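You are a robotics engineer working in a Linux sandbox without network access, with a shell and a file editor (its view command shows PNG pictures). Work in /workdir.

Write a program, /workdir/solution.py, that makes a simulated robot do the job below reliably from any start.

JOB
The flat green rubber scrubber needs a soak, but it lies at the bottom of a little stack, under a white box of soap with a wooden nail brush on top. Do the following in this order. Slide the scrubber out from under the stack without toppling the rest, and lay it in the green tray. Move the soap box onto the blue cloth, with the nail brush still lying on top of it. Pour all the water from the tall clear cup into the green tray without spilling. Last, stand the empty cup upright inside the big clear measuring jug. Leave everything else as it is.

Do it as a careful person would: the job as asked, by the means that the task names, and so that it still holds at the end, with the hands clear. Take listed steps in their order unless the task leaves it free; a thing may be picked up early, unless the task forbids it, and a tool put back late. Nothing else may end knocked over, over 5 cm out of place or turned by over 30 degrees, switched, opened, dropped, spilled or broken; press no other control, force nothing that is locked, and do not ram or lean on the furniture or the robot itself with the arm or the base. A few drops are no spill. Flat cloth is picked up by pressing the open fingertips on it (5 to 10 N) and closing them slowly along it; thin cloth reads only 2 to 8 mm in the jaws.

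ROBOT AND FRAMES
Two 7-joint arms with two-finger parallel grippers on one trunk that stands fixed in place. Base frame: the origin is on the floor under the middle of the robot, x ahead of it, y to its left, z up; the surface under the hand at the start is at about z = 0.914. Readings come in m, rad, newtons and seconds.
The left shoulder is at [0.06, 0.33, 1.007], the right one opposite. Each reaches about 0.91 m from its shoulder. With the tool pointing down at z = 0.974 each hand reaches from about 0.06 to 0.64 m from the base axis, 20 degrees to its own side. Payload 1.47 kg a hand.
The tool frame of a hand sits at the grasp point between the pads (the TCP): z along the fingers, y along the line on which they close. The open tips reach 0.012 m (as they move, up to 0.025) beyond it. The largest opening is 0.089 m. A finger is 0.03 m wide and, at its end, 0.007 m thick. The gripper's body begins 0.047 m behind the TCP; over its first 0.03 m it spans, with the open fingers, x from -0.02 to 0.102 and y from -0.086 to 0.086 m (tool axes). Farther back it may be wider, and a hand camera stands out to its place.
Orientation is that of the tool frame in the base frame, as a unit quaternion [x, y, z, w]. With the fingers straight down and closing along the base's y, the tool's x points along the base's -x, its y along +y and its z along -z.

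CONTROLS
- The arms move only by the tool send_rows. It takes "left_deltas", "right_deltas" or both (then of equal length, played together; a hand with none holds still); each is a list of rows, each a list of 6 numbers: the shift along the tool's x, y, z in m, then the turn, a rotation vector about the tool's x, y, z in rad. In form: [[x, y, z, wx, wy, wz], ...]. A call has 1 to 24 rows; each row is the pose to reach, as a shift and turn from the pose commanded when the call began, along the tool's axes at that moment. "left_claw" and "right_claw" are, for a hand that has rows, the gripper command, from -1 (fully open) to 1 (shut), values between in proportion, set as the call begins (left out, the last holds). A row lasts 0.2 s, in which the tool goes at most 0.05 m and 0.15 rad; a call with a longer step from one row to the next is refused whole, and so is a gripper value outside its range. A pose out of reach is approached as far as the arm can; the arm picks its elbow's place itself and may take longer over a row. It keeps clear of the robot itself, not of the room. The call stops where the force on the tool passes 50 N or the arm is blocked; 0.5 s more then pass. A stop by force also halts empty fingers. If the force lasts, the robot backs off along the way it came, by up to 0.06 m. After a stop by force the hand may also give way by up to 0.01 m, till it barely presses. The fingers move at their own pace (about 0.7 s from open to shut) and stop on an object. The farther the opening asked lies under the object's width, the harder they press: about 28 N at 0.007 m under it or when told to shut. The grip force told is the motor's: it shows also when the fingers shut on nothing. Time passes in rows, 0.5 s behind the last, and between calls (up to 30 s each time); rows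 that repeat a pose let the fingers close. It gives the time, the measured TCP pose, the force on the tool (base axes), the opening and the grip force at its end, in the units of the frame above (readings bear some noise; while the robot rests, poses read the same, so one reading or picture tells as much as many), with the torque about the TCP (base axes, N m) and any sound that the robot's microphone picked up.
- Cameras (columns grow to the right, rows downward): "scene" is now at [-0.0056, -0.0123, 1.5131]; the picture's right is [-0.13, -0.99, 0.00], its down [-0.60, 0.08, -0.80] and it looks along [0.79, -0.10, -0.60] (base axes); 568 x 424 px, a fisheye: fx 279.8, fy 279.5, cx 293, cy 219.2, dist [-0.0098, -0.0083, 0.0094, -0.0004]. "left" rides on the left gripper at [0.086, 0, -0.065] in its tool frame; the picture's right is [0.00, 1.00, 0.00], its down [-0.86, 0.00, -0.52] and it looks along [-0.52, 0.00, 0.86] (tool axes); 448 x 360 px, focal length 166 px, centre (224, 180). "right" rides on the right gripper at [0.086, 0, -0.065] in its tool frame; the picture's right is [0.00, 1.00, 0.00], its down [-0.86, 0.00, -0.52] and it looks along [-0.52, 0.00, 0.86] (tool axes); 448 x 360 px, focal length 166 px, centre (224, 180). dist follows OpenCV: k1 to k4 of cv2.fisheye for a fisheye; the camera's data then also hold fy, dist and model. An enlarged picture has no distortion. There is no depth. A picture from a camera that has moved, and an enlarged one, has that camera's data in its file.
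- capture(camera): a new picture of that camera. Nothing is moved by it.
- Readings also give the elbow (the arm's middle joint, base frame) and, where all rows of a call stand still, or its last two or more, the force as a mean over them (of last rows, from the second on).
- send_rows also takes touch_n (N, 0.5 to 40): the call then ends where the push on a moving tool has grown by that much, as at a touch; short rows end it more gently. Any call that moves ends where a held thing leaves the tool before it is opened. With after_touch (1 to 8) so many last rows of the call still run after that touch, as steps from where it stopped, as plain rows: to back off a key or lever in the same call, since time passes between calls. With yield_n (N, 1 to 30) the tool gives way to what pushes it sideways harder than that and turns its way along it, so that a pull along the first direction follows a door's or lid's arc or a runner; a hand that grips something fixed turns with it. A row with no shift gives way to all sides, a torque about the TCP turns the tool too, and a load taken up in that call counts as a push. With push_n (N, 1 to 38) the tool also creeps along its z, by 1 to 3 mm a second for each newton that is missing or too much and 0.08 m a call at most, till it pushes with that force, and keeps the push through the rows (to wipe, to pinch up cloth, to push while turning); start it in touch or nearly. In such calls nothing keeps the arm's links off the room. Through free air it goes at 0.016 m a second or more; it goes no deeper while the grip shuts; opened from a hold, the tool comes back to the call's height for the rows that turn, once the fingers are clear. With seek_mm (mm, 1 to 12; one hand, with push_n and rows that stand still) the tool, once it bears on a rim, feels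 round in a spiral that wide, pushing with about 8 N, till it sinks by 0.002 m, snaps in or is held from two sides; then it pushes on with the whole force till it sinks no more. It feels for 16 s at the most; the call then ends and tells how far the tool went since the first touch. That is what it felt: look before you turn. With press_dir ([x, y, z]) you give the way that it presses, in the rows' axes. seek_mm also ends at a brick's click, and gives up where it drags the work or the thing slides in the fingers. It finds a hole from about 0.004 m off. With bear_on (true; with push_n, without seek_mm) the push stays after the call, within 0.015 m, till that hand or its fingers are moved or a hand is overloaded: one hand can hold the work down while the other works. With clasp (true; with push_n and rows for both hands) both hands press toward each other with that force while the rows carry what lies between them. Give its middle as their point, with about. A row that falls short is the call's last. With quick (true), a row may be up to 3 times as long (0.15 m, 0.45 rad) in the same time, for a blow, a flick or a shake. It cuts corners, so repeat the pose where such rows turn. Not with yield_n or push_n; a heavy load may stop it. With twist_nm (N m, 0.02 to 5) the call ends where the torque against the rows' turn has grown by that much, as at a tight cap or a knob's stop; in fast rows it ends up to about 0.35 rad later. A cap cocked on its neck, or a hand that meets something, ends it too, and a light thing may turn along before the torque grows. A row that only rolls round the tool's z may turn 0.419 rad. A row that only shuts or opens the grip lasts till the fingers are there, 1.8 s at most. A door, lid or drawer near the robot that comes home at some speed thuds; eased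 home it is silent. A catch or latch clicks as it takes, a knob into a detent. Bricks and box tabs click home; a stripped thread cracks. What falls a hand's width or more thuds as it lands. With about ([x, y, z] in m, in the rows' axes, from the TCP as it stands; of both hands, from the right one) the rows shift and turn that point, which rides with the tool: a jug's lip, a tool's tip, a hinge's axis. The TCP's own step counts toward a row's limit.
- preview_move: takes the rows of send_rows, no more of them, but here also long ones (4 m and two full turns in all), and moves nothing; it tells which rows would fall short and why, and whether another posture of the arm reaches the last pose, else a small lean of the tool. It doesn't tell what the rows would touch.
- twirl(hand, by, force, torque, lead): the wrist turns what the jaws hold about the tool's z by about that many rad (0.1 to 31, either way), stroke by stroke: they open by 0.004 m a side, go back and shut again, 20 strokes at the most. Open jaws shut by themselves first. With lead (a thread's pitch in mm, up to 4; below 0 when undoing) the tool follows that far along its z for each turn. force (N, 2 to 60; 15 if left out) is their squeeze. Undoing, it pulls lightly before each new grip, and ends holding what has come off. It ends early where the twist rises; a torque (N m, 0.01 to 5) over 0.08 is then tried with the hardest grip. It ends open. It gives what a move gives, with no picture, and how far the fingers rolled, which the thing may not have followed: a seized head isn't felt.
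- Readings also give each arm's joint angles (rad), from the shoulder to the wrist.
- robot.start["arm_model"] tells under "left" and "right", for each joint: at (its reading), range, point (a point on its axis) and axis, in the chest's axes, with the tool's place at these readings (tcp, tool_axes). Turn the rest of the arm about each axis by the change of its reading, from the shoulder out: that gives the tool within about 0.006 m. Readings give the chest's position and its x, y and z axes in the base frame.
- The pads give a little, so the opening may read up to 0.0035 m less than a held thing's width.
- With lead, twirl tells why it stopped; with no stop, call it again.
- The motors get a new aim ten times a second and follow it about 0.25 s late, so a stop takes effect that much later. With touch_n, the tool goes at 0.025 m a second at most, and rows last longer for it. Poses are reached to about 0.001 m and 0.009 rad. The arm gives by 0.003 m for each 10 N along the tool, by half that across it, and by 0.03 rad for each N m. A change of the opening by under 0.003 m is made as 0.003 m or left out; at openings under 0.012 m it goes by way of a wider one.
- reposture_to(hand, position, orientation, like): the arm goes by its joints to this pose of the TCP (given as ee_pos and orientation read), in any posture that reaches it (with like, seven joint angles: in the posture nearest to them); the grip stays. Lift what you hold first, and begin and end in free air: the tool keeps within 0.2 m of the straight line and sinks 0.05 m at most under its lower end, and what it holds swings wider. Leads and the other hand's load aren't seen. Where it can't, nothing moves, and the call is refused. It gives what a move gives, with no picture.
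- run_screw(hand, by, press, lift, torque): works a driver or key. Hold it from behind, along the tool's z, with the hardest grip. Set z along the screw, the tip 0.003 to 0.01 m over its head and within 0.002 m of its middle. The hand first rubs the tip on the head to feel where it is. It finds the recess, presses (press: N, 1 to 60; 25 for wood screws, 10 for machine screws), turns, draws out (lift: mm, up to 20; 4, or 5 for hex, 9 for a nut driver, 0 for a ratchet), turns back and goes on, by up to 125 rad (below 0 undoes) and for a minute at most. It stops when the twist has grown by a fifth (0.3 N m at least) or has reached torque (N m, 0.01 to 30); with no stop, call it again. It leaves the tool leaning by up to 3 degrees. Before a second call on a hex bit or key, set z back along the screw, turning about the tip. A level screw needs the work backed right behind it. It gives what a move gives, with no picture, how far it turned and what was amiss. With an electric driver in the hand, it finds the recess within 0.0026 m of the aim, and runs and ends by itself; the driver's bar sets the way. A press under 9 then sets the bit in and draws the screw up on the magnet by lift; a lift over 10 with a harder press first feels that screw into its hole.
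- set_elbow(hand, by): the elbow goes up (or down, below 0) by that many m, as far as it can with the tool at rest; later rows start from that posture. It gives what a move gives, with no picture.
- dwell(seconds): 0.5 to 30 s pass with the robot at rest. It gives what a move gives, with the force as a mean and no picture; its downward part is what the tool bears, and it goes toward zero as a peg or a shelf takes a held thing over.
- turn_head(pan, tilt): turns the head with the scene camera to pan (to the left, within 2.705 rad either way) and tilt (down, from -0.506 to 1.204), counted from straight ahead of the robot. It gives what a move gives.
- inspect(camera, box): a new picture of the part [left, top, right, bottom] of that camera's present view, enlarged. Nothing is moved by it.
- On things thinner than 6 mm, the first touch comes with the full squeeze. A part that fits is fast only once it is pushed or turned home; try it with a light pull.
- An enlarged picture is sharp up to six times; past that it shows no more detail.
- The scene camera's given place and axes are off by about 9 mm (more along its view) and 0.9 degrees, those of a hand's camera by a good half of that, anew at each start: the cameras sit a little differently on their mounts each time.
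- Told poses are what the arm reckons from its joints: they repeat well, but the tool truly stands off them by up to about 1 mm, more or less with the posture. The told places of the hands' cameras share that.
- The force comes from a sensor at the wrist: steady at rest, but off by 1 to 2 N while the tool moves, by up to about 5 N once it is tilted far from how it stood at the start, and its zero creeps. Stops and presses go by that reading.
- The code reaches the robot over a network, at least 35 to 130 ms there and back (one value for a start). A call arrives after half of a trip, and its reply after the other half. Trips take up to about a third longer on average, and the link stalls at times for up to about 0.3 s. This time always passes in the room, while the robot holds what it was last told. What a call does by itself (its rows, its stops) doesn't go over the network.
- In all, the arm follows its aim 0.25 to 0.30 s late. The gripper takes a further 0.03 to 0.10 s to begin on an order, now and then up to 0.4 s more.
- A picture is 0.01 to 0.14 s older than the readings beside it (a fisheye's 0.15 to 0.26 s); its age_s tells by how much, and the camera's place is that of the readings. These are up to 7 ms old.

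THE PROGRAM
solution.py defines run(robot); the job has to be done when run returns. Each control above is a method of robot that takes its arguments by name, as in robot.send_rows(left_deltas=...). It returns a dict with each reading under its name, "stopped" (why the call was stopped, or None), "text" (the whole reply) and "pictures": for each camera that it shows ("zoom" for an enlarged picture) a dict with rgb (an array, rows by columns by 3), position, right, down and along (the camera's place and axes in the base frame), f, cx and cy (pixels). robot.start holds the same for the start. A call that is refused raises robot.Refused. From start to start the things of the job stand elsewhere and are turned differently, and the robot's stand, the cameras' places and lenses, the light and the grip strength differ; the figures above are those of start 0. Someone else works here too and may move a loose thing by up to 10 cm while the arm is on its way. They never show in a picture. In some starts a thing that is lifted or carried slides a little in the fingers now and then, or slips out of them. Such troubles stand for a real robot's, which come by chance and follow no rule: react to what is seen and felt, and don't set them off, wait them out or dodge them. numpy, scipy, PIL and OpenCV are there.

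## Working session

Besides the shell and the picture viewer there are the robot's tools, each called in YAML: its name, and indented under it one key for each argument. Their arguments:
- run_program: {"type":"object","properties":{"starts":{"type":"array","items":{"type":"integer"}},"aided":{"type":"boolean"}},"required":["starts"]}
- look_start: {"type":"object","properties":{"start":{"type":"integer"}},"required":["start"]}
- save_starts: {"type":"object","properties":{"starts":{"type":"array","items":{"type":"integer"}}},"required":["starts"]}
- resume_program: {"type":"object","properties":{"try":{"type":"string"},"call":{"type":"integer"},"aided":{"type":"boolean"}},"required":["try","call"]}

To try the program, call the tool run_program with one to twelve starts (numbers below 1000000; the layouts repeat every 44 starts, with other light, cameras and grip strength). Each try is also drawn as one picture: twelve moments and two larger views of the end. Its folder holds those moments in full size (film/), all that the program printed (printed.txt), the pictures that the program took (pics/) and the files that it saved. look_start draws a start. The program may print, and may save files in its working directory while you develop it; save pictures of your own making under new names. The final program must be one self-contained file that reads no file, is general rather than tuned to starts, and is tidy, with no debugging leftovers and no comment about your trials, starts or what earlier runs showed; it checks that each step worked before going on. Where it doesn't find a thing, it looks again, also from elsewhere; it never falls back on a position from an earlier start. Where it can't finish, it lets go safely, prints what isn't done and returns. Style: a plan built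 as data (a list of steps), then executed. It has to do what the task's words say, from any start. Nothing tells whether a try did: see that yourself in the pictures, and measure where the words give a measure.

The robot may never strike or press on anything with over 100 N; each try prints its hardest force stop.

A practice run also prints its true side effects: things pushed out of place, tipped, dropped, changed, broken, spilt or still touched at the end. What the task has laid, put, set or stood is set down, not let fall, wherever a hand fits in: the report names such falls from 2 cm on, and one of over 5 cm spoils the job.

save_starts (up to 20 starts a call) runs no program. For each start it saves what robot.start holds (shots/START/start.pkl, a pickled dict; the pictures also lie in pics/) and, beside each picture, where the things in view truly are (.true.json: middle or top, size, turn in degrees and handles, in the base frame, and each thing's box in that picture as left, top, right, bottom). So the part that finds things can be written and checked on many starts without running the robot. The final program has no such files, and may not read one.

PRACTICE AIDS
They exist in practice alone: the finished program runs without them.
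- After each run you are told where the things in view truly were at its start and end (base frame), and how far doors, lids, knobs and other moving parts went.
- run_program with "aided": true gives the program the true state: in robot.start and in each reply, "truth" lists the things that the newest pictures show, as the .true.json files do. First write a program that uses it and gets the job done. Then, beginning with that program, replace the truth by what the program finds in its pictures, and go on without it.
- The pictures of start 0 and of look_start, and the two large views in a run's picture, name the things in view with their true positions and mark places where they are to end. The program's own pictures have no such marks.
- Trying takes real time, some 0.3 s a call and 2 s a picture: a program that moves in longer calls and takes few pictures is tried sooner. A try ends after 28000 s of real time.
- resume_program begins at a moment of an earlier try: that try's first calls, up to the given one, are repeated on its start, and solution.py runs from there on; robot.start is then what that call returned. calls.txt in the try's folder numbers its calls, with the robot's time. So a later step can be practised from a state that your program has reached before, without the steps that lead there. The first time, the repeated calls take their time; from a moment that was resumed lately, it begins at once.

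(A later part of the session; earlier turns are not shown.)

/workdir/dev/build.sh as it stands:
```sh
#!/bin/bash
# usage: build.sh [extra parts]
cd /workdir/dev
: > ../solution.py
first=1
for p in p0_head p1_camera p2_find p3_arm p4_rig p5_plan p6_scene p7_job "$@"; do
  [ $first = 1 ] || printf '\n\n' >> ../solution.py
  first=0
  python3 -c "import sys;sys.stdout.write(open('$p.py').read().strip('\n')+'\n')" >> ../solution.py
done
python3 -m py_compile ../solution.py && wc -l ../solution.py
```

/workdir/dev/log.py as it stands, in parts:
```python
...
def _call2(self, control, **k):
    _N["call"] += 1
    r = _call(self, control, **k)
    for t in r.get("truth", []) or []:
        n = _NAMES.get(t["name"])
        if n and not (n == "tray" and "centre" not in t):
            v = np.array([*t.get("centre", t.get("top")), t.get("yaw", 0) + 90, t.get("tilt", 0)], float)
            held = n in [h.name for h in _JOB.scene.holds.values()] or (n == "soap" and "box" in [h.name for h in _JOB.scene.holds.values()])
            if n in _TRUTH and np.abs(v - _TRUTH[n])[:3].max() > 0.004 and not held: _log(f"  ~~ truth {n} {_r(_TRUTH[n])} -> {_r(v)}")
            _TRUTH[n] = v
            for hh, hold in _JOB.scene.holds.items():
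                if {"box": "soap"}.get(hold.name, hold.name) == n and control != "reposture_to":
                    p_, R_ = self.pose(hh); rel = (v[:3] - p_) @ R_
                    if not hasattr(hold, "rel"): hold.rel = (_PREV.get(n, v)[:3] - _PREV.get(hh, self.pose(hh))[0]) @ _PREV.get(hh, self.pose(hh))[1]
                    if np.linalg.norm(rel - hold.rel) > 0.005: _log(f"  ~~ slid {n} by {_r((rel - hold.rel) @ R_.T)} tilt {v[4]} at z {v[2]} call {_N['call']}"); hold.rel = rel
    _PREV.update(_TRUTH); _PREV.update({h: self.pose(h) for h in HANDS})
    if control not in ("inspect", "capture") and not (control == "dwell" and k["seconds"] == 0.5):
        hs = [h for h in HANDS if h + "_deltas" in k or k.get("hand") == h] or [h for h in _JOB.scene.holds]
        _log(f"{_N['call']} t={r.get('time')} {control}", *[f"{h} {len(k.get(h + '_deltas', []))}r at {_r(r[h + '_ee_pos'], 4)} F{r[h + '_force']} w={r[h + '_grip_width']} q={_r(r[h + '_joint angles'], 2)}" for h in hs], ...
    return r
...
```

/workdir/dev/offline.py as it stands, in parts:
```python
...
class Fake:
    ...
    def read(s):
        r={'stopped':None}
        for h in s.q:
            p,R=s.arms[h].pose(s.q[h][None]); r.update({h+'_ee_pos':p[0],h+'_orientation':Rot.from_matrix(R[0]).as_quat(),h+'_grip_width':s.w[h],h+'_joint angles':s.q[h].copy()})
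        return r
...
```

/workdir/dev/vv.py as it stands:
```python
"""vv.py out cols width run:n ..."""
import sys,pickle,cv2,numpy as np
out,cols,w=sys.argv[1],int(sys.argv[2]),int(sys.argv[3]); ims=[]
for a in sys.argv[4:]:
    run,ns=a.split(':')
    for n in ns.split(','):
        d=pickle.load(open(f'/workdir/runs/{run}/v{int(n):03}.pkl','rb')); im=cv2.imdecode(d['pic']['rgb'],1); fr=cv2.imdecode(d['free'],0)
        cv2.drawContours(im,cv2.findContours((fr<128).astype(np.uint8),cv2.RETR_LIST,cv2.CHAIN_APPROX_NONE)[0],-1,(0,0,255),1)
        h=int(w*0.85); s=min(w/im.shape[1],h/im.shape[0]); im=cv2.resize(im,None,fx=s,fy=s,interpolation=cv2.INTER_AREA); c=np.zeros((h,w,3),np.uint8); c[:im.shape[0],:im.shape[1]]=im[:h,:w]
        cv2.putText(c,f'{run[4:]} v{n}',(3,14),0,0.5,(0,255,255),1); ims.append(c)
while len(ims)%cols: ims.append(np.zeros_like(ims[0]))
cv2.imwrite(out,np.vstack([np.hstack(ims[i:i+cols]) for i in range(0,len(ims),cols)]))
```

```bash
cd /workdir; python3 - <<'E'
s=open('dev/log.py').read()
s=s.replace('''if not hasattr(hold, "rel"): hold.rel = (''','''if not hasattr(hold, "rel"): hold.__dict__["rel"] = (''').replace('''; hold.rel = rel''','''; hold.__dict__["rel"] = rel''')
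s=s.replace('''{"box": "soap"}.get''','''{"box": "soap", "fallen cup": "cup"}.get''').replace("held = n in [h.name for","held = n in [h.name.replace('fallen ', '') for")
open('dev/log.py','w').write(s)
E
cat > dev/ev.sh <<'E'
#!/bin/bash
# events of runs
for r in "$@"; do echo "--- $r"; grep -E "STEP|~~|TROUBLE|left the tool|$X" /workdir/runs/$r/log.txt | grep -v -E "TROUBLE (stopped|no clear)" | sed -E 's/ q=\[[^]]*, [^]]*, [^]]*\]//; s/ qend.*//; s/send_rows //; s/stopped in row/STOP/; s/: the held thing.*/ OUT/; s/np.float..//g; s/([0-9]\.[0-9]{4})[0-9]+/\1/g' | cut -c1-130 | awk '!/STEP/{if(h)print h; h=""; print} /STEP/{h=substr($0,1,24)}' | uniq | head -${N:-20}; done
E
chmod +x dev/ev.sh; X='plan right (pick|right|put)|touch' dev/ev.sh 022_start10 023_start15; dev/build.sh log
```

```text
--- 022_start10
== STEP stand the cup in
  !! TROUBLE too little room for the right hand
  plan right pick [[0.0, 180, 0.03], []] c=0.55 99/200 0.3s {'handle': 0.023}
  plan right put_aside [0, -79.0] c=4.26 51/55 0.2s {'jug': 0.005, 'handle': -0.035}
  ~~ truth cup [0.526, -0.316, 0.946, 266.0, 86.0] -> [0.526, -0.316, 1.025, 266.0, 87.0]
  ~~ truth cup [0.526, -0.316, 1.025, 266.0, 87.0] -> [0.512, -0.119, 1.025, 268.0, 88.0]
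  ~~ truth cup [0.512, -0.12, 1.025, 268.0, 88.0] -> [0.512, -0.119, 0.986, 268.0, 88.0]
  ~~ truth cup [0.512, -0.119, 0.986, 268.0, 88.0] -> [0.512, -0.119, 0.95, 268.0, 88.0]
  ~~ truth cup [0.512, -0.119, 0.95, 268.0, 88.0] -> [0.512, -0.119, 0.946, 262.0, 86.0]
  plan right pick [[20, 0], [0, -79.0]] c=0.10 399/1100 7.1s {}
  plan right right_cup [0, -79.0] c=0.07 26/55 0.4s {}
  ~~ truth cup [0.511, -0.119, 0.946, 263.0, 86.0] -> [0.511, -0.118, 1.026, 263.0, 86.0]
  ~~ truth cup [0.511, -0.118, 1.026, 263.0, 86.0] -> [0.511, -0.12, 1.095, 263.0, 86.0]
  ~~ truth cup [0.511, -0.12, 1.095, 263.0, 86.0] -> [0.511, -0.12, 1.066, 202.0, 1.0]
--- 023_start15
== STEP stand the cup in
  !! TROUBLE too little room for the right hand
  plan right pick [[0.0, 180, 0.075], []] c=0.05 104/200 0.3s {}
  plan right put_aside [0, -71.0] c=0.12 50/55 0.3s {'handle': 0.03}
  ~~ truth cup [0.346, -0.35, 0.946, 103.0, 86.0] -> [0.346, -0.35, 1.025, 102.0, 86.0]
  ~~ truth cup [0.346, -0.35, 1.025, 102.0, 86.0] -> [0.465, -0.118, 1.026, 102.0, 86.0]
  ~~ truth cup [0.465, -0.118, 1.026, 102.0, 86.0] -> [0.466, -0.118, 0.986, 102.0, 86.0]
  ~~ truth cup [0.466, -0.118, 0.986, 102.0, 86.0] -> [0.465, -0.118, 0.949, 101.0, 86.0]
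  ~~ truth cup [0.466, -0.118, 0.946, 102.0, 86.0] -> [0.461, -0.12, 0.946, 103.0, 86.0]
  plan right pick [[20, 0], [0, -73.0]] c=0.08 538/1100 10.0s {}
  plan right right_cup [0, -73.0] c=0.07 34/55 0.5s {}
  ~~ truth cup [0.461, -0.12, 0.946, 103.0, 87.0] -> [0.462, -0.12, 1.026, 103.0, 86.0]
  ~~ truth cup [0.462, -0.12, 1.026, 103.0, 86.0] -> [0.465, -0.12, 1.096, 103.0, 86.0]
  ~~ truth cup [0.465, -0.12, 1.096, 103.0, 86.0] -> [0.465, -0.12, 1.067, 54.0, 1.0]
1647 ../solution.py
```

run_program:
  starts: [44,46,47,48,53,54,55,59,17,19]
  aided: true

```text
start 44: the program ran to its end; ended at 486 s after 269 calls; force stops 0; side effects: none; picture: runs/024_start44/film.png
truly, at the start (base frame, m): silicone scrubber middle [0.5, -0.149, 0.921], turned -90.0 degrees; peg tray top [0.452, 0.092, 0.918], turned 169.0 degrees; soap box middle [0.509, -0.155, 0.944], turned -90.0 degrees; face cloth middle [0.731, 0.078, 0.917], its own corners [[0.596, 0.216, 0.918], [0.593, -0.047, 0.917], [0.858, -0.054, 0.916], [0.862, 0.208, 0.919]], 100% lying open; tall plastic cup middle [0.511, 0.435, 0.987], turned 37.0 degrees; peg tray middle [0.452, 0.092, 0.934], turned 169.0 degrees; jug top [0.486, -0.468, 0.918], turned -70.0 degrees; nail brush middle [0.509, -0.155, 0.978], turned -90.0 degrees; measuring jug middle [0.491, -0.482, 0.986], turned -70.0 degrees; striped sport socks middle [0.66, -0.15, 0.941]; striped sport socks middle [0.65, -0.27, 0.941]
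truly, at the end (base frame, m): silicone scrubber middle [0.451, 0.092, 0.925], turned -93.0 degrees; peg tray top [0.452, 0.092, 0.918], turned 169.0 degrees; soap box middle [0.731, 0.076, 0.936], turned -9.0 degrees; face cloth middle [0.731, 0.078, 0.917], its own corners [[0.596, 0.216, 0.918], [0.593, -0.047, 0.917], [0.858, -0.054, 0.916], [0.862, 0.208, 0.919]], 100% lying open; tall plastic cup middle [0.484, -0.466, 0.991], turned 17.0 degrees; peg tray middle [0.452, 0.092, 0.934], turned 169.0 degrees; jug top [0.486, -0.468, 0.918], turned -70.0 degrees; measuring jug middle [0.491, -0.482, 0.986], turned -70.0 degrees; worn sponge middle [0.624, -0.505, 0.925]; sponge middle [0.66, 0.4, 0.93]; sink stopper middle [0.62, 0.28, 0.928], turned -90.0 degrees; striped sport socks middle [0.65, -0.27, 0.941]; powder scoop middle [0.77, -0.45, 0.935], turned -10.0 degrees; scrubbing brush middle [0.79, 0.383, 0.956], turned -82.0 degrees
truly, parts that move: tumble dryer program dial turns from 0 (shut) to 315 (open) degrees: 0 at the start, 0 to 0 on the way, 0 at the end; tumble dryer water tank slides from 0 (shut) to 200 (open) mm: 0 at the start, 0 to 0 on the way, 0 at the end; top drawer slides from 0 (shut) to 420 (open) mm: 0 at the start, 0 to 0 on the way, 0 at the end; kitchen scale tare button slides from 0 (shut) to 2 (open) mm: -0 at the start, -0 to -0 on the way, -0 at the end; tumble dryer start button slides from 0 (shut) to 2 (open) mm: -0 at the start, -0 to -0 on the way, -0 at the end; tumble dryer power button slides from 0 (shut) to 2 (open) mm: -0 at the start, -0 to -0 on the way, -0 at the end; spray bottle trigger turns from 0 (shut) to 20 (open) degrees: -0 at the start, -0 to -0 on the way, -0 at the end; washer start button slides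 from 0 (shut) to 3 (open) mm: -0 at the start, -0 to -0 on the way, -0 at the end
The job is done.

start 46: the program ran to its end; ended at 477 s after 269 calls; force stops 0; side effects: none; picture: runs/024_start46/film.png
truly, at the start (base frame, m): silicone scrubber middle [0.55, -0.099, 0.921], turned -90.0 degrees; peg tray top [0.475, 0.213, 0.918], turned 84.0 degrees; soap box middle [0.559, -0.105, 0.944], turned -90.0 degrees; face cloth middle [0.781, 0.128, 0.917], its own corners [[0.646, 0.266, 0.918], [0.643, 0.004, 0.917], [0.908, -0.004, 0.916], [0.912, 0.259, 0.919]], 100% lying open; tall plastic cup middle [0.443, 0.484, 0.987], turned 35.0 degrees; peg tray middle [0.475, 0.213, 0.934], turned 84.0 degrees; jug top [0.479, -0.48, 0.918], turned 92.0 degrees; nail brush middle [0.559, -0.105, 0.978], turned -90.0 degrees; measuring jug middle [0.478, -0.465, 0.986], turned 92.0 degrees; striped sport socks middle [0.71, -0.1, 0.941]; striped sport socks middle [0.7, -0.22, 0.941]
truly, at the end (base frame, m): silicone scrubber middle [0.473, 0.212, 0.925], turned -60.0 degrees; peg tray top [0.475, 0.213, 0.918], turned 84.0 degrees; soap box middle [0.758, 0.126, 0.936], turned -20.0 degrees; face cloth middle [0.781, 0.128, 0.917], its own corners [[0.646, 0.266, 0.918], [0.643, 0.004, 0.917], [0.908, -0.004, 0.916], [0.912, 0.259, 0.919]], 100% lying open; tall plastic cup middle [0.477, -0.477, 0.991], turned 10.0 degrees; peg tray middle [0.475, 0.213, 0.934], turned 84.0 degrees; jug top [0.479, -0.478, 0.918], turned 92.0 degrees; measuring jug middle [0.478, -0.463, 0.986], turned 92.0 degrees; worn sponge middle [0.674, -0.455, 0.925]; sink stopper middle [0.67, 0.33, 0.928], turned -90.0 degrees; sponge middle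 [0.71, 0.45, 0.93]; striped sport socks middle [0.7, -0.22, 0.941]; tumble dryer program dial middle [0.436, 0.407, 0.776], turned to 0.0 degrees (shut 0.0, open 315.0)
truly, parts that move: tumble dryer program dial turns from 0 (shut) to 315 (open) degrees: 0 at the start, 0 to 0 on the way, 0 at the end; tumble dryer water tank slides from 0 (shut) to 200 (open) mm: 0 at the start, 0 to 0 on the way, 0 at the end; top drawer slides from 0 (shut) to 420 (open) mm: 0 at the start, 0 to 0 on the way, 0 at the end; kitchen scale tare button slides from 0 (shut) to 2 (open) mm: -0 at the start, -0 to -0 on the way, -0 at the end; tumble dryer power button slides from 0 (shut) to 2 (open) mm: -0 at the start, -0 to -0 on the way, -0 at the end; tumble dryer start button slides from 0 (shut) to 2 (open) mm: -0 at the start, -0 to -0 on the way, -0 at the end; spray bottle trigger turns from 0 (shut) to 20 (open) degrees: -0 at the start, -0 to -0 on the way, -0 at the end
The job is done.

start 47: the program crashed; ended at 450 s after 251 calls; force stops 0; side effects: rinse cup is still touched; picture: runs/024_start47/film.png
truly, at the start (base frame, m): silicone scrubber middle [0.5, -0.149, 0.921], turned -90.0 degrees; peg tray top [0.505, 0.084, 0.918], turned 87.0 degrees; soap box middle [0.509, -0.155, 0.944], turned -90.0 degrees; face cloth middle [0.731, 0.078, 0.917], its own corners [[0.596, 0.216, 0.918], [0.593, -0.047, 0.917], [0.858, -0.054, 0.916], [0.862, 0.208, 0.919]], 100% lying open; tall plastic cup middle [0.36, 0.154, 0.987], turned 13.0 degrees; peg tray middle [0.505, 0.084, 0.934], turned 87.0 degrees; jug top [0.508, -0.372, 0.918], turned 135.0 degrees; nail brush middle [0.509, -0.155, 0.978], turned -90.0 degrees; sink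 stopper middle [0.62, 0.28, 0.928], turned -90.0 degrees; measuring jug middle [0.498, -0.362, 0.986], turned 135.0 degrees
truly, at the end (base frame, m): silicone scrubber middle [0.504, 0.084, 0.925], turned -91.0 degrees; peg tray top [0.505, 0.084, 0.918], turned 87.0 degrees; soap box middle [0.73, 0.077, 0.936], turned -22.0 degrees; face cloth middle [0.731, 0.078, 0.917], its own corners [[0.596, 0.216, 0.918], [0.593, -0.047, 0.917], [0.858, -0.054, 0.916], [0.862, 0.208, 0.919]], 100% lying open; tall plastic cup middle [0.509, -0.374, 1.177], turned -37.0 degrees; peg tray middle [0.505, 0.084, 0.934], turned 87.0 degrees; jug top [0.508, -0.372, 0.918], turned 135.0 degrees; measuring jug middle [0.498, -0.362, 0.986], turned 135.0 degrees; striped sport socks middle [0.65, -0.27, 0.941]; worn sponge middle [0.624, -0.505, 0.925]; sponge middle [0.66, 0.4, 0.93]; sink stopper middle [0.62, 0.28, 0.928], turned -90.0 degrees; striped sport socks middle [0.66, -0.15, 0.941]; powder scoop middle [0.77, -0.45, 0.935], turned -10.0 degrees; scrubbing brush middle [0.79, 0.383, 0.956], turned -82.0 degrees
truly, parts that move: tumble dryer program dial turns from 0 (shut) to 315 (open) degrees: 0 at the start, 0 to 0 on the way, 0 at the end; tumble dryer water tank slides from 0 (shut) to 200 (open) mm: 0 at the start, 0 to 0 on the way, 0 at the end; top drawer slides from 0 (shut) to 420 (open) mm: 0 at the start, 0 to 0 on the way, 0 at the end; kitchen scale tare button slides from 0 (shut) to 2 (open) mm: -0 at the start, -0 to -0 on the way, -0 at the end; tumble dryer start button slides from 0 (shut) to 2 (open) mm: -0 at the start, -0 to -0 on the way, -0 at the end; tumble dryer power button slides from 0 (shut) to 2 (open) mm: -0 at the start, -0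 to -0 on the way, -0 at the end; spray bottle trigger turns from 0 (shut) to 20 (open) degrees: -0 at the start, -0 to -0 on the way, -0 at the end
Traceback (most recent call last):
  File "solution.py", line 1553, in run
    if not carry_out(job, step):
           ~~~~~~~~~^^^^^^^^^^^
  File "solution.py", line 1644, in carry_out
    _log("== STEP", step.name); r = _carry_out(job, step)
                                    ~~~~~~~~~~^^^^^^^^^^^
  File "solution.py", line 1541, in carry_out
    attempt(job, step.act, step.name)
    ~~~~~~~^^^^^^^^^^^^^^^^^^^^^^^^^^
  File "solution.py", line 1532, in attempt
    return action(job) in (None, True)
           ~~~~~~^^^^^
  File "solution.py", line 1497, in stand_cup
    self.place(self.pick(self.hands_for(jug), HANG_CUP, onward, goals), onward, goals, "jug", margin=0.008)
    ~~~~~~~~~~^^^^^^^^^^^^^^^^^^^^^^^^^^^^^^^^^^^^^^^^^^^^^^^^^^^^^^^^^^^^^^^^^^^^^^^^^^^^^^^^^^^^^^^^^^^^^
  File "solution.py", line 1274, in place
    *_, above, down = onward(self.scene.holds[hand], *goal)
                      ~~~~~~^^^^^^^^^^^^^^^^^^^^^^^^^^^^^^^
  File "solution.py", line 1491, in onward
    beside = goal + min(0.17 / apart(cup.pose, goal), 1) * (cup.base() - goal)
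                        ~~~~~^~~~~~~~~~~~~~~~~~~~~~~
ZeroDivisionError: float division by zero

start 48: the program ran to its end; ended at 540 s after 306 calls; force stops 0; side effects: none; picture: runs/024_start48/film.png
truly, at the start (base frame, m): silicone scrubber middle [0.55, -0.149, 0.921], turned -90.0 degrees; peg tray top [0.483, 0.129, 0.918], turned 58.0 degrees; soap box middle [0.559, -0.155, 0.944], turned -90.0 degrees; face cloth middle [0.781, 0.078, 0.917], its own corners [[0.646, 0.216, 0.918], [0.643, -0.047, 0.917], [0.908, -0.054, 0.916], [0.912, 0.208, 0.919]], 100% lying open; tall plastic cup middle [0.486, 0.367, 0.987], turned 98.0 degrees; peg tray middle [0.483, 0.129, 0.934], turned 58.0 degrees; jug top [0.562, -0.394, 0.918], turned 163.0 degrees; nail brush middle [0.559, -0.155, 0.978], turned -90.0 degrees; sink stopper middle [0.67, 0.28, 0.928], turned -90.0 degrees
truly, at the end (base frame, m): silicone scrubber middle [0.484, 0.129, 0.925], turned -91.0 degrees; peg tray top [0.483, 0.129, 0.918], turned 58.0 degrees; soap box middle [0.734, 0.075, 0.936], turned -20.0 degrees; face cloth middle [0.781, 0.078, 0.917], its own corners [[0.646, 0.216, 0.918], [0.643, -0.047, 0.917], [0.908, -0.054, 0.916], [0.912, 0.208, 0.919]], 100% lying open; tall plastic cup middle [0.564, -0.399, 0.991], turned 30.0 degrees; peg tray middle [0.483, 0.129, 0.934], turned 58.0 degrees; jug top [0.563, -0.396, 0.918], turned 162.0 degrees; measuring jug middle [0.549, -0.392, 0.986], turned 162.0 degrees; worn sponge middle [0.674, -0.505, 0.925]; sponge middle [0.71, 0.4, 0.93]; sink stopper middle [0.67, 0.28, 0.928], turned -90.0 degrees; striped sport socks middle [0.7, -0.27, 0.941]
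truly, parts that move: tumble dryer program dial turns from 0 (shut) to 315 (open) degrees: 0 at the start, 0 to 0 on the way, 0 at the end; tumble dryer water tank slides from 0 (shut) to 200 (open) mm: 0 at the start, 0 to 0 on the way, 0 at the end; top drawer slides from 0 (shut) to 420 (open) mm: 0 at the start, 0 to 0 on the way, 0 at the end; kitchen scale tare button slides from 0 (shut) to 2 (open) mm: -0 at the start, -0 to -0 on the way, -0 at the end; middle drawer slides from 0 (shut) to 420 (open) mm: 0 at the start, 0 to 0 on the way, 0 at the end; tumble dryer start button slides from 0 (shut) to 2 (open) mm: -0 at the start, -0 to -0 on the way, -0 at the end; tumble dryer power button slides from 0 (shut) to 2 (open) mm: -0 at the start, -0 to -0 on the way, -0 at the end; spray bottle trigger turns from 0 (shut) to 20 (open) degrees: -0 at the start, -0 to -0 on the way, -0 at the end
The job is done.

start 53: the program crashed; ended at 449 s after 251 calls; force stops 0; side effects: rinse cup is still touched; picture: runs/024_start53/film.png
truly, at the start (base frame, m): silicone scrubber middle [0.5, -0.199, 0.921], turned -90.0 degrees; peg tray top [0.495, 0.073, 0.918], turned 93.0 degrees; soap box middle [0.509, -0.205, 0.944], turned -90.0 degrees; face cloth middle [0.731, 0.028, 0.917], its own corners [[0.596, 0.166, 0.918], [0.593, -0.096, 0.917], [0.858, -0.104, 0.916], [0.862, 0.159, 0.919]], 100% lying open; tall plastic cup middle [0.449, 0.247, 0.987], turned 150.0 degrees; peg tray middle [0.495, 0.073, 0.934], turned 93.0 degrees; jug top [0.384, -0.458, 0.918], turned 102.0 degrees; measuring jug middle [0.381, -0.444, 0.986], turned 102.0 degrees; nail brush middle [0.509, -0.205, 0.978], turned -90.0 degrees; striped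 sport socks middle [0.65, -0.32, 0.941]
truly, at the end (base frame, m): silicone scrubber middle [0.494, 0.073, 0.925], turned -90.0 degrees; peg tray top [0.495, 0.073, 0.918], turned 93.0 degrees; soap box middle [0.682, 0.027, 0.936], turned -161.0 degrees; face cloth middle [0.731, 0.028, 0.917], its own corners [[0.596, 0.166, 0.918], [0.593, -0.096, 0.917], [0.858, -0.104, 0.916], [0.862, 0.159, 0.919]], 100% lying open; tall plastic cup middle [0.383, -0.458, 1.18], turned 103.0 degrees; peg tray middle [0.495, 0.073, 0.934], turned 93.0 degrees; jug top [0.384, -0.458, 0.918], turned 102.0 degrees; measuring jug middle [0.381, -0.444, 0.986], turned 102.0 degrees; sponge middle [0.66, 0.35, 0.93]; worn sponge middle [0.624, -0.555, 0.925]; sink stopper middle [0.62, 0.23, 0.928], turned -90.0 degrees; striped sport socks middle [0.65, -0.32, 0.941]; scrubbing brush middle [0.79, 0.333, 0.956], turned -82.0 degrees
truly, parts that move: tumble dryer water tank slides from 0 (shut) to 200 (open) mm: 0 at the start, 0 to 0 on the way, 0 at the end; top drawer slides from 0 (shut) to 420 (open) mm: 0 at the start, 0 to 0 on the way, 0 at the end; kitchen scale tare button slides from 0 (shut) to 2 (open) mm: -0 at the start, -0 to -0 on the way, -0 at the end; middle drawer slides from 0 (shut) to 420 (open) mm: 0 at the start, 0 to 0 on the way, 0 at the end; tumble dryer program dial turns from 0 (shut) to 315 (open) degrees: 0 at the start, 0 to 0 on the way, 0 at the end; tumble dryer start button slides from 0 (shut) to 2 (open) mm: -0 at the start, -0 to -0 on the way, -0 at the end; tumble dryer power button slides from 0 (shut) to 2 (open) mm: -0 at the start, -0 to -0 on the way, -0 at the end
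Traceback (most recent call last):
  File "solution.py", line 1553, in run
    if not carry_out(job, step):
           ~~~~~~~~~^^^^^^^^^^^
  File "solution.py", line 1644, in carry_out
    _log("== STEP", step.name); r = _carry_out(job, step)
                                    ~~~~~~~~~~^^^^^^^^^^^
  File "solution.py", line 1541, in carry_out
    attempt(job, step.act, step.name)
    ~~~~~~~^^^^^^^^^^^^^^^^^^^^^^^^^^
  File "solution.py", line 1532, in attempt
    return action(job) in (None, True)
           ~~~~~~^^^^^
  File "solution.py", line 1497, in stand_cup
    self.place(self.pick(self.hands_for(jug), HANG_CUP, onward, goals), onward, goals, "jug", margin=0.008)
    ~~~~~~~~~~^^^^^^^^^^^^^^^^^^^^^^^^^^^^^^^^^^^^^^^^^^^^^^^^^^^^^^^^^^^^^^^^^^^^^^^^^^^^^^^^^^^^^^^^^^^^^
  File "solution.py", line 1274, in place
    *_, above, down = onward(self.scene.holds[hand], *goal)
                      ~~~~~~^^^^^^^^^^^^^^^^^^^^^^^^^^^^^^^
  File "solution.py", line 1491, in onward
    beside = goal + min(0.17 / apart(cup.pose, goal), 1) * (cup.base() - goal)
                        ~~~~~^~~~~~~~~~~~~~~~~~~~~~~
ZeroDivisionError: float division by zero

start 54: the program crashed; ended at 508 s after 288 calls; force stops 0; side effects: rinse cup is still touched; picture: runs/024_start54/film.png
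truly, at the start (base frame, m): silicone scrubber middle [0.55, -0.149, 0.921], turned -90.0 degrees; peg tray top [0.5, 0.117, 0.918], turned 73.0 degrees; soap box middle [0.559, -0.155, 0.944], turned -90.0 degrees; face cloth middle [0.781, 0.078, 0.917], its own corners [[0.646, 0.216, 0.918], [0.643, -0.047, 0.917], [0.908, -0.054, 0.916], [0.912, 0.208, 0.919]], 100% lying open; tall plastic cup middle [0.485, 0.327, 0.987], turned 136.0 degrees; peg tray middle [0.5, 0.117, 0.934], turned 73.0 degrees; jug top [0.462, -0.442, 0.918], turned 12.0 degrees; nail brush middle [0.559, -0.155, 0.978], turned -90.0 degrees; measuring jug middle [0.476, -0.439, 0.986], turned 12.0 degrees; sink stopper middle [0.67, 0.28, 0.928], turned -90.0 degrees
truly, at the end (base frame, m): silicone scrubber middle [0.499, 0.117, 0.925], turned -90.0 degrees; peg tray top [0.5, 0.117, 0.918], turned 73.0 degrees; soap box middle [0.734, 0.076, 0.936], turned -10.0 degrees; face cloth middle [0.781, 0.078, 0.917], its own corners [[0.646, 0.216, 0.918], [0.643, -0.047, 0.917], [0.908, -0.054, 0.916], [0.912, 0.208, 0.919]], 100% lying open; tall plastic cup middle [0.461, -0.44, 1.177], turned 136.0 degrees; peg tray middle [0.5, 0.117, 0.934], turned 73.0 degrees; jug top [0.462, -0.442, 0.918], turned 12.0 degrees; measuring jug middle [0.476, -0.439, 0.986], turned 12.0 degrees; worn sponge middle [0.674, -0.505, 0.925]; sponge middle [0.71, 0.4, 0.93]; sink stopper middle [0.67, 0.28, 0.928], turned -90.0 degrees; striped sport socks middle [0.7, -0.27, 0.941]
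truly, parts that move: tumble dryer program dial turns from 0 (shut) to 315 (open) degrees: 0 at the start, 0 to 0 on the way, 0 at the end; tumble dryer water tank slides from 0 (shut) to 200 (open) mm: 0 at the start, 0 to 0 on the way, 0 at the end; top drawer slides from 0 (shut) to 420 (open) mm: 0 at the start, 0 to 0 on the way, 0 at the end; kitchen scale tare button slides from 0 (shut) to 2 (open) mm: -0 at the start, -0 to -0 on the way, -0 at the end; middle drawer slides from 0 (shut) to 420 (open) mm: 0 at the start, 0 to 0 on the way, 0 at the end; tumble dryer start button slides from 0 (shut) to 2 (open) mm: -0 at the start, -0 to -0 on the way, -0 at the end; tumble dryer power button slides from 0 (shut) to 2 (open) mm: -0 at the start, -0 to -0 on the way, -0 at the end; spray bottle trigger turns from 0 (shut) to 20 (open) degrees: -0 at the start, -0 to -0 on the way, -0 at the end
Traceback (most recent call last):
  File "solution.py", line 1553, in run
    if not carry_out(job, step):
           ~~~~~~~~~^^^^^^^^^^^
  File "solution.py", line 1644, in carry_out
    _log("== STEP", step.name); r = _carry_out(job, step)
                                    ~~~~~~~~~~^^^^^^^^^^^
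  File "solution.py", line 1541, in carry_out
    attempt(job, step.act, step.name)
    ~~~~~~~^^^^^^^^^^^^^^^^^^^^^^^^^^
  File "solution.py", line 1532, in attempt
    return action(job) in (None, True)
           ~~~~~~^^^^^
  File "solution.py", line 1497, in stand_cup
    self.place(self.pick(self.hands_for(jug), HANG_CUP, onward, goals), onward, goals, "jug", margin=0.008)
    ~~~~~~~~~~^^^^^^^^^^^^^^^^^^^^^^^^^^^^^^^^^^^^^^^^^^^^^^^^^^^^^^^^^^^^^^^^^^^^^^^^^^^^^^^^^^^^^^^^^^^^^
  File "solution.py", line 1274, in place
    *_, above, down = onward(self.scene.holds[hand], *goal)
                      ~~~~~~^^^^^^^^^^^^^^^^^^^^^^^^^^^^^^^
  File "solution.py", line 1491, in onward
    beside = goal + min(0.17 / apart(cup.pose, goal), 1) * (cup.base() - goal)
                        ~~~~~^~~~~~~~~~~~~~~~~~~~~~~
ZeroDivisionError: float division by zero

start 55: the program ran to its end; ended at 489 s after 273 calls; force stops 0; side effects: none; picture: runs/024_start55/film.png
truly, at the start (base frame, m): silicone scrubber middle [0.5, -0.149, 0.921], turned -90.0 degrees; peg tray top [0.434, 0.193, 0.918], turned 133.0 degrees; soap box middle [0.509, -0.155, 0.944], turned -90.0 degrees; face cloth middle [0.731, 0.078, 0.917], its own corners [[0.596, 0.216, 0.918], [0.593, -0.046, 0.917], [0.858, -0.054, 0.916], [0.862, 0.209, 0.919]], 100% lying open; tall plastic cup middle [0.552, 0.416, 0.987], turned 78.0 degrees; peg tray middle [0.434, 0.193, 0.934], turned 133.0 degrees; jug top [0.487, -0.484, 0.918], turned -84.0 degrees; nail brush middle [0.509, -0.155, 0.978], turned -90.0 degrees; striped sport socks middle [0.66, -0.15, 0.941]
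truly, at the end (base frame, m): silicone scrubber middle [0.434, 0.192, 0.925], turned -91.0 degrees; peg tray top [0.434, 0.193, 0.918], turned 133.0 degrees; soap box middle [0.733, 0.075, 0.936], turned -18.0 degrees; face cloth middle [0.731, 0.078, 0.917], its own corners [[0.596, 0.216, 0.918], [0.593, -0.046, 0.917], [0.858, -0.054, 0.916], [0.862, 0.209, 0.919]], 100% lying open; tall plastic cup middle [0.486, -0.482, 0.991], turned 77.0 degrees; peg tray middle [0.434, 0.193, 0.934], turned 133.0 degrees; jug top [0.487, -0.484, 0.918], turned -84.0 degrees; measuring jug middle [0.489, -0.499, 0.986], turned -84.0 degrees; worn sponge middle [0.624, -0.505, 0.925]; sponge middle [0.66, 0.4, 0.93]; sink stopper middle [0.62, 0.28, 0.928], turned -90.0 degrees; striped sport socks middle [0.65, -0.27, 0.941]; powder scoop middle [0.77, -0.45, 0.935], turned -10.0 degrees; scrubbing brush middle [0.79, 0.383, 0.956], turned -82.0 degrees
truly, parts that move: tumble dryer program dial turns from 0 (shut) to 315 (open) degrees: 0 at the start, 0 to 0 on the way, 0 at the end; tumble dryer water tank slides from 0 (shut) to 200 (open) mm: 0 at the start, 0 to 0 on the way, 0 at the end; top drawer slides from 0 (shut) to 420 (open) mm: 0 at the start, 0 to 0 on the way, 0 at the end; kitchen scale tare button slides from 0 (shut) to 2 (open) mm: -0 at the start, -0 to -0 on the way, -0 at the end; tumble dryer power button slides from 0 (shut) to 2 (open) mm: -0 at the start, -0 to -0 on the way, -0 at the end; tumble dryer start button slides from 0 (shut) to 2 (open) mm: -0 at the start, -0 to -0 on the way, -0 at the end; spray bottle trigger turns from 0 (shut) to 20 (open) degrees: -0 at the start, -0 to -0 on the way, -0 at the end
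The job is done.

start 59: the program ran to its end; ended at 1074 s after 539 calls; force stops 0; side effects: rinse cup tipped; picture: runs/024_start59/film.png
truly, at the start (base frame, m): silicone scrubber middle [0.5, -0.149, 0.921], turned -90.0 degrees; peg tray top [0.465, 0.151, 0.918], turned -86.0 degrees; soap box middle [0.509, -0.155, 0.944], turned -90.0 degrees; face cloth middle [0.731, 0.078, 0.917], its own corners [[0.596, 0.216, 0.918], [0.593, -0.047, 0.917], [0.858, -0.054, 0.916], [0.862, 0.208, 0.919]], 100% lying open; tall plastic cup middle [0.52, 0.39, 0.987], turned -60.0 degrees; peg tray middle [0.465, 0.151, 0.934], turned -86.0 degrees; jug top [0.443, -0.533, 0.918], turned -24.0 degrees; nail brush middle [0.509, -0.155, 0.978], turned -90.0 degrees; sink stopper middle [0.62, 0.28, 0.928], turned -90.0 degrees
truly, at the end (base frame, m): silicone scrubber middle [0.464, 0.151, 0.925], turned -90.0 degrees; peg tray top [0.465, 0.151, 0.918], turned -86.0 degrees; soap box middle [0.734, 0.076, 0.936], turned -37.0 degrees; face cloth middle [0.731, 0.078, 0.917], its own corners [[0.596, 0.216, 0.918], [0.593, -0.047, 0.917], [0.858, -0.054, 0.916], [0.862, 0.208, 0.919]], 100% lying open; tall plastic cup middle [0.455, -0.132, 0.987], turned -166.0 degrees; peg tray middle [0.465, 0.151, 0.934], turned -86.0 degrees; jug top [0.443, -0.533, 0.918], turned -24.0 degrees; measuring jug middle [0.456, -0.539, 0.986], turned -24.0 degrees; worn sponge middle [0.624, -0.505, 0.925]; sponge middle [0.66, 0.4, 0.93]; striped sport socks middle [0.65, -0.27, 0.941]; sink stopper middle [0.62, 0.28, 0.928], turned -90.0 degrees; powder scoop middle [0.77, -0.45, 0.935], turned -10.0 degrees; scrubbing brush middle [0.79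, 0.383, 0.956], turned -82.0 degrees
truly, parts that move: tumble dryer program dial turns from 0 (shut) to 315 (open) degrees: 0 at the start, 0 to 0 on the way, 0 at the end; tumble dryer water tank slides from 0 (shut) to 200 (open) mm: 0 at the start, 0 to 0 on the way, 0 at the end; top drawer slides from 0 (shut) to 420 (open) mm: 0 at the start, 0 to 0 on the way, 0 at the end; kitchen scale tare button slides from 0 (shut) to 2 (open) mm: -0 at the start, -0 to -0 on the way, -0 at the end; tumble dryer start button slides from 0 (shut) to 2 (open) mm: -0 at the start, -0 to -0 on the way, -0 at the end; tumble dryer power button slides from 0 (shut) to 2 (open) mm: -0 at the start, -0 to -0 on the way, -0 at the end; spray bottle trigger turns from 0 (shut) to 20 (open) degrees: -0 at the start, -0 to -0 on the way, -0 at the end
pour the water into the tray: stopped in row 20 (left hand): the held thing left the tool; the commanded pose is now the measured one
stand the cup in the jug: the fallen cup is no longer to be seen
stand the cup in the jug: the cup is not to be seen
stand the cup in the jug: the cup is not to be seen
stand the cup in the jug: the cup is not to be seen
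stand the cup in the jug: the cup is not to be seen
stand the cup in the jug: the cup is not to be seen
stand the cup in the jug: the cup is not to be seen
stand the cup in the jug: the cup is not to be seen
stand the cup in the jug: the cup is not to be seen
stand the cup in the jug: the cup is not to be seen
Not done: stand the cup in the jug

start 17: the program ran to its end; ended at 488 s after 269 calls; force stops 0; side effects: none; picture: runs/024_start17/film.png
truly, at the start (base frame, m): silicone scrubber middle [0.5, -0.149, 0.921], turned -90.0 degrees; peg tray top [0.443, 0.099, 0.918], turned -105.0 degrees; soap box middle [0.509, -0.155, 0.944], turned -90.0 degrees; face cloth middle [0.731, 0.078, 0.917], its own corners [[0.596, 0.216, 0.918], [0.593, -0.047, 0.917], [0.858, -0.054, 0.916], [0.862, 0.208, 0.919]], 100% lying open; tall plastic cup middle [0.5, 0.498, 0.987], turned -64.0 degrees; peg tray middle [0.443, 0.099, 0.934], turned -105.0 degrees; jug top [0.493, -0.381, 0.918], turned -9.0 degrees; nail brush middle [0.509, -0.155, 0.978], turned -90.0 degrees; sink stopper middle [0.62, 0.28, 0.928], turned -90.0 degrees; measuring jug middle [0.507, -0.383, 0.986], turned -9.0 degrees
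truly, at the end (base frame, m): silicone scrubber middle [0.443, 0.098, 0.925], turned -93.0 degrees; peg tray top [0.443, 0.099, 0.918], turned -105.0 degrees; soap box middle [0.734, 0.076, 0.936], turned -10.0 degrees; face cloth middle [0.731, 0.078, 0.917], its own corners [[0.596, 0.216, 0.918], [0.593, -0.047, 0.917], [0.858, -0.054, 0.916], [0.862, 0.208, 0.919]], 100% lying open; tall plastic cup middle [0.492, -0.38, 0.991], turned -125.0 degrees; peg tray middle [0.443, 0.099, 0.934], turned -105.0 degrees; jug top [0.493, -0.38, 0.918], turned -9.0 degrees; measuring jug middle [0.507, -0.383, 0.986], turned -9.0 degrees; worn sponge middle [0.624, -0.505, 0.925]; sponge middle [0.66, 0.4, 0.93]; sink stopper middle [0.62, 0.28, 0.928], turned -90.0 degrees; striped sport socks middle [0.65, -0.27, 0.941]; powder scoop middle [0.77, -0.45, 0.935], turned -10.0 degrees; scrubbing brush middle [0.79, 0.383, 0.956], turned -82.0 degrees
truly, parts that move: tumble dryer program dial turns from 0 (shut) to 315 (open) degrees: 0 at the start, 0 to 0 on the way, 0 at the end; tumble dryer water tank slides from 0 (shut) to 200 (open) mm: 0 at the start, 0 to 0 on the way, 0 at the end; top drawer slides from 0 (shut) to 420 (open) mm: 0 at the start, 0 to 0 on the way, 0 at the end; kitchen scale tare button slides from 0 (shut) to 2 (open) mm: -0 at the start, -0 to -0 on the way, -0 at the end; tumble dryer start button slides from 0 (shut) to 2 (open) mm: -0 at the start, -0 to -0 on the way, -0 at the end; tumble dryer power button slides from 0 (shut) to 2 (open) mm: -0 at the start, -0 to -0 on the way, -0 at the end; spray bottle trigger turns from 0 (shut) to 20 (open) degrees: -0 at the start, -0 to -0 on the way, -0 at the end; washer start button slides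 from 0 (shut) to 3 (open) mm: -0 at the start, -0 to -0 on the way, -0 at the end
The job is done.

start 19: the program ran to its end; ended at 260 s after 161 calls; force stops 0; side effects: none; picture: runs/024_start19/film.png
truly, at the start (base frame, m): silicone scrubber middle [0.5, -0.199, 0.921], turned -90.0 degrees; peg tray top [0.42, 0.1, 0.918], turned 25.0 degrees; soap box middle [0.509, -0.205, 0.944], turned -90.0 degrees; face cloth middle [0.731, 0.028, 0.917], its own corners [[0.596, 0.166, 0.918], [0.593, -0.097, 0.917], [0.858, -0.104, 0.916], [0.862, 0.158, 0.919]], 100% lying open; tall plastic cup middle [0.494, 0.471, 0.987], turned 119.0 degrees; peg tray middle [0.42, 0.1, 0.934], turned 25.0 degrees; nail brush middle [0.509, -0.205, 0.978], turned -90.0 degrees; measuring jug middle [0.414, -0.535, 0.986], turned 116.0 degrees; striped sport socks middle [0.66, -0.2, 0.941]
truly, at the end (base frame, m): silicone scrubber middle [0.423, 0.099, 0.925], turned -90.0 degrees; peg tray top [0.42, 0.1, 0.918], turned 25.0 degrees; soap box middle [0.532, -0.206, 0.931], turned -104.0 degrees; face cloth middle [0.731, 0.028, 0.917], its own corners [[0.596, 0.166, 0.918], [0.593, -0.097, 0.917], [0.858, -0.104, 0.916], [0.862, 0.158, 0.919]], 100% lying open; tall plastic cup middle [0.494, 0.471, 0.987], turned 119.0 degrees; peg tray middle [0.42, 0.1, 0.934], turned 25.0 degrees; jug top [0.42, -0.548, 0.918], turned 116.0 degrees; measuring jug middle [0.414, -0.535, 0.986], turned 116.0 degrees; nail brush middle [0.532, -0.206, 0.965], turned -103.0 degrees; worn sponge middle [0.624, -0.555, 0.925]; striped sport socks middle [0.65, -0.32, 0.941]; sponge middle [0.66, 0.35, 0.93]; sink stopper middle [0.62, 0.23, 0.928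], turned -90.0 degrees; striped sport socks middle [0.66, -0.2, 0.941]; powder scoop middle [0.77, -0.5, 0.935], turned -10.0 degrees; scrubbing brush middle [0.79, 0.333, 0.956], turned -82.0 degrees
truly, parts that move: tumble dryer water tank slides from 0 (shut) to 200 (open) mm: 0 at the start, 0 to 0 on the way, 0 at the end; top drawer slides from 0 (shut) to 420 (open) mm: 0 at the start, 0 to 0 on the way, 0 at the end; kitchen scale tare button slides from 0 (shut) to 2 (open) mm: -0 at the start, -0 to -0 on the way, -0 at the end; tumble dryer program dial turns from 0 (shut) to 315 (open) degrees: 0 at the start, 0 to 0 on the way, 0 at the end; tumble dryer start button slides from 0 (shut) to 2 (open) mm: -0 at the start, -0 to -0 on the way, -0 at the end; tumble dryer power button slides from 0 (shut) to 2 (open) mm: -0 at the start, -0 to -0 on the way, -0 at the end
move the soap box with the brush onto the cloth: no clear way for the left hand
move the soap box with the brush onto the cloth: no clear way for the left hand
move the soap box with the brush onto the cloth: no clear way for the left hand
move the soap box with the brush onto the cloth: no clear way for the left hand
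move the soap box with the brush onto the cloth: no clear way for the left hand
move the soap box with the brush onto the cloth: no clear way for the left hand
move the soap box with the brush onto the cloth: no clear way for the left hand
move the soap box with the brush onto the cloth: no clear way for the left hand
move the soap box with the brush onto the cloth: no clear way for the left hand
move the soap box with the brush onto the cloth: no clear way for the left hand
move the soap box with the brush onto the cloth: no clear way for the left hand
Not done: move the soap box with the brush onto the cloth; pour the water into the tray; stand the cup in the jug
```

```bash
cd /workdir; sed -i 's|beside = goal + min(0.17 / apart(cup.pose, goal), 1) \* (cup.base() - goal)|beside = goal + (cup.base() - goal) * 0.17 / max(apart(cup.pose, goal), 0.17)|' dev/p7_job.py; grep -n "beside =" dev/p7_job.py; N=9 X='fallen' dev/ev.sh 024_start59; N=6 X=PLANFAIL dev/ev.sh 024_start19; grep -m3 PLANFAIL runs/024_start19/log.txt | cut -c1-260; for s in 44 46 47 48 53 54 55 17; do grep -c "~~ slid" runs/024_start$s/log.txt; done | xargs; grep "find cup v\[.*,.*,.*,.*,.*\]" runs/024_start59/log.txt | head -2 | cut -c55-180; python3 dev/vv.py tmp/a.png 3 480 024_start59:92,93,98
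```

```text
380:            beside = goal + (cup.base() - goal) * 0.17 / max(apart(cup.pose, goal), 0.17)
--- 024_start59
== STEP pour the water i
  ~~ slid cup by [-0.0, -0.012, -0.075] tilt 173.0 at z 0.991 call 209
209 t=369.6 left 20r at [0.4556, -0.1127, 1.0813] F[-2.1, 0.7, 2.7] w=0.0548 STOP 20 (left hand) OUT
  ~~ truth cup [0.459, -0.131, 0.991, -87.0, 173.0] -> [0.455, -0.132, 0.987, -76.0, 180.0]
== STEP stand the cup in
  find fallen cup v[85, 86, 87, 88] ok [0.496, -0.142, 339.843] q=[(0.61)] err [41.1, -10.0] 0.0 4.2s
  find fallen cup v[89, 90] NOT FOUND [0.634, -0.143, 188.0] q=[(0.44), (0.46)] err [179.0, -11.0] 0.0 9.1s
  find fallen cup v[89, 90, 91] NOT FOUND [0.634, -0.143, 188.0] q=[(0.44), (0.46)] err [179.0, -11.0] 0.0 18.3s
  !! TROUBLE the fallen cup is no longer to be seen
--- 024_start19
== STEP lay the scrubber
  ~~ slid scrubber by [0.005, -0.002, -0.002] tilt 0.0 at z 0.963 call 122
== STEP move the soap bo
  PLANFAIL left Job.move_box.<locals>.onward leg 0 {'reach': '0.00/-0.002', 'stretch': '0.00/-0.179'}
  PLANFAIL left Job.put_aside.<locals>.<lambda> leg 0 {'reach': '0.00/-0.002', 'stretch': '0.00/-0.179'}
  PLANFAIL left Job.move_box.<locals>.onward leg 0 {'reach': '0.00/-0.002', 'stretch': '0.00/-0.179'}
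  PLANFAIL left Job.put_aside.<locals>.<lambda> leg 0 {'reach': '0.00/-0.002', 'stretch': '0.00/-0.179'}
  PLANFAIL left Job.put_aside.<locals>.<lambda> leg 0 {'reach': '0.00/-0.002', 'stretch': '0.00/-0.179'}
0 0 2 0 1 0 0 2
float64(0.71)] err [1.2, -0.4] 0.0 8.9s
np.float64(0.71)] err [1.2, -0.4] 0.0 1.5s
```

View /workdir/tmp/a.png

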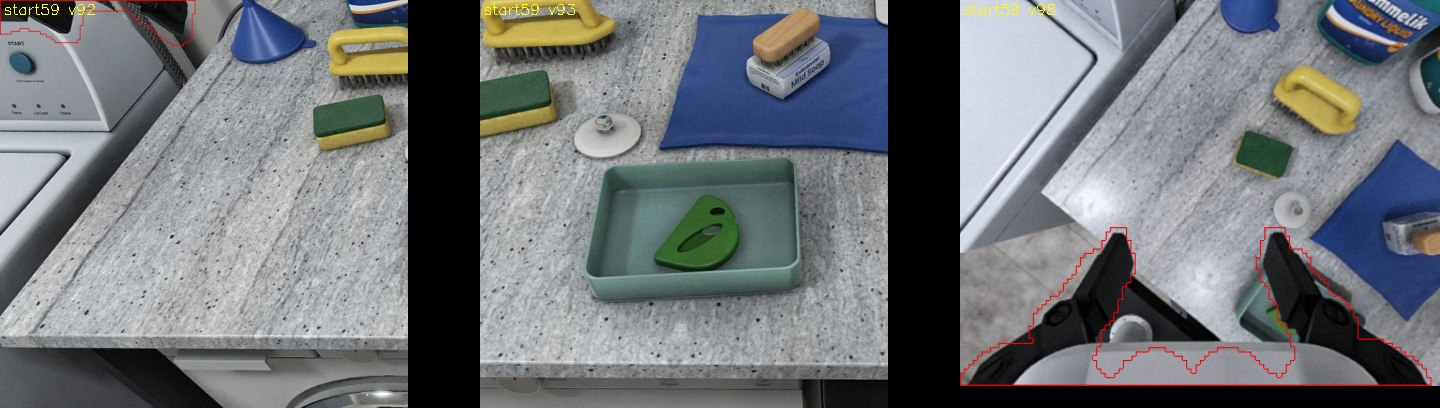

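```bash
cd /workdir; sed -n '/STEP move the soap/,$p' runs/024_start19/log.txt | grep -v "find " | head -9 | cut -c1-220; grep -h "plan .* pick \[\[-\?1, \(76\|83\|90\)\], \[.*\[" runs/02[14]_*/log.txt | sed 's/ [0-9]*\/1080 [0-9.]*s//; s/qend//' | cut -c8-140 | sort -k1,1 | awk '{print}' | grep stretch
```

```text
== STEP move the soap box with the brush onto the cloth
  plan left pick [[-1, 76], [21.403781381134262, [0.025, 0]]] c=1.95 60/1080 9.3s {'stretch': 0.032, 'box': 0.006} qend [0.35, 0.79, 0.06, 1.01, 0.15, 1.18, -0.86]
137 t=228.8 reposture_to left 0r at [0.4327, -0.0931, 1.1738] F[0.1, -0.4, -0.4] w=0.0884 q=[0.56, 0.26, 0.27, 1.17, 0.12, 1.57, -0.91] 
141 t=233.9 send_rows left 12r at [0.5373, -0.1825, 1.0231] F[0.0, 0.1, -0.1] w=0.0884 q=[0.65, 0.86, 0.26, 0.68, 0.01, 1.48, -1.0] 
145 t=238.4 send_rows left 9r at [0.5358, -0.1885, 0.9964] F[0.1, 0.1, -0.3] w=0.0884 q=[0.65, 0.83, 0.26, 0.82, 0.02, 1.38, -0.97] 
149 t=242.8 send_rows left 9r at [0.5352, -0.1951, 0.9682] F[-0.3, -0.1, -0.2] w=0.0884 q=[0.67, 0.83, 0.2, 0.88, 0.06, 1.31, -1.0] 
153 t=247.2 send_rows left 10r at [0.5332, -0.2004, 0.9454] F[0.1, -0.3, -0.1] w=0.0884 q=[0.67, 0.85, 0.21, 0.91, 0.05, 1.26, -1.03] 
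154 t=248.5 send_rows left 1r at [0.5332, -0.2004, 0.9457] F[-0.6, 0.6, 0.5] w=0.0616 q=[0.67, 0.85, 0.21, 0.92, 0.05, 1.26, -1.03] 
  !! TROUBLE no clear way for the left hand
left pick [[-1, 76], [21.403781381134262, [0.025, 0]]] c=1.95 {'stretch': 0.032, 'box': 0.006}  [0.35, 0.79, 0.06, 1.01, 0.15, 1.18, 
left pick [[-1, 76], [68.33959738670092, [0, 0]]] c=1.13 {'stretch': 0.293, 'box': 0.006}  [0.34, 0.7, 0.03, 1.16, -0.02, 1.03, -0.01
left pick [[-1, 76], [69.15087446809282, [0.025, 0]]] c=1.44 {'stretch': 0.178, 'box': 0.006}  [0.3, 0.76, -0.04, 1.06, 0.06, 1.07, -
left pick [[-1, 76], [70.17708416786948, [0.025, 0]]] c=1.34 {'stretch': 0.219, 'box': 0.006}  [0.31, 0.75, -0.04, 1.09, 0.05, 1.06, 
```

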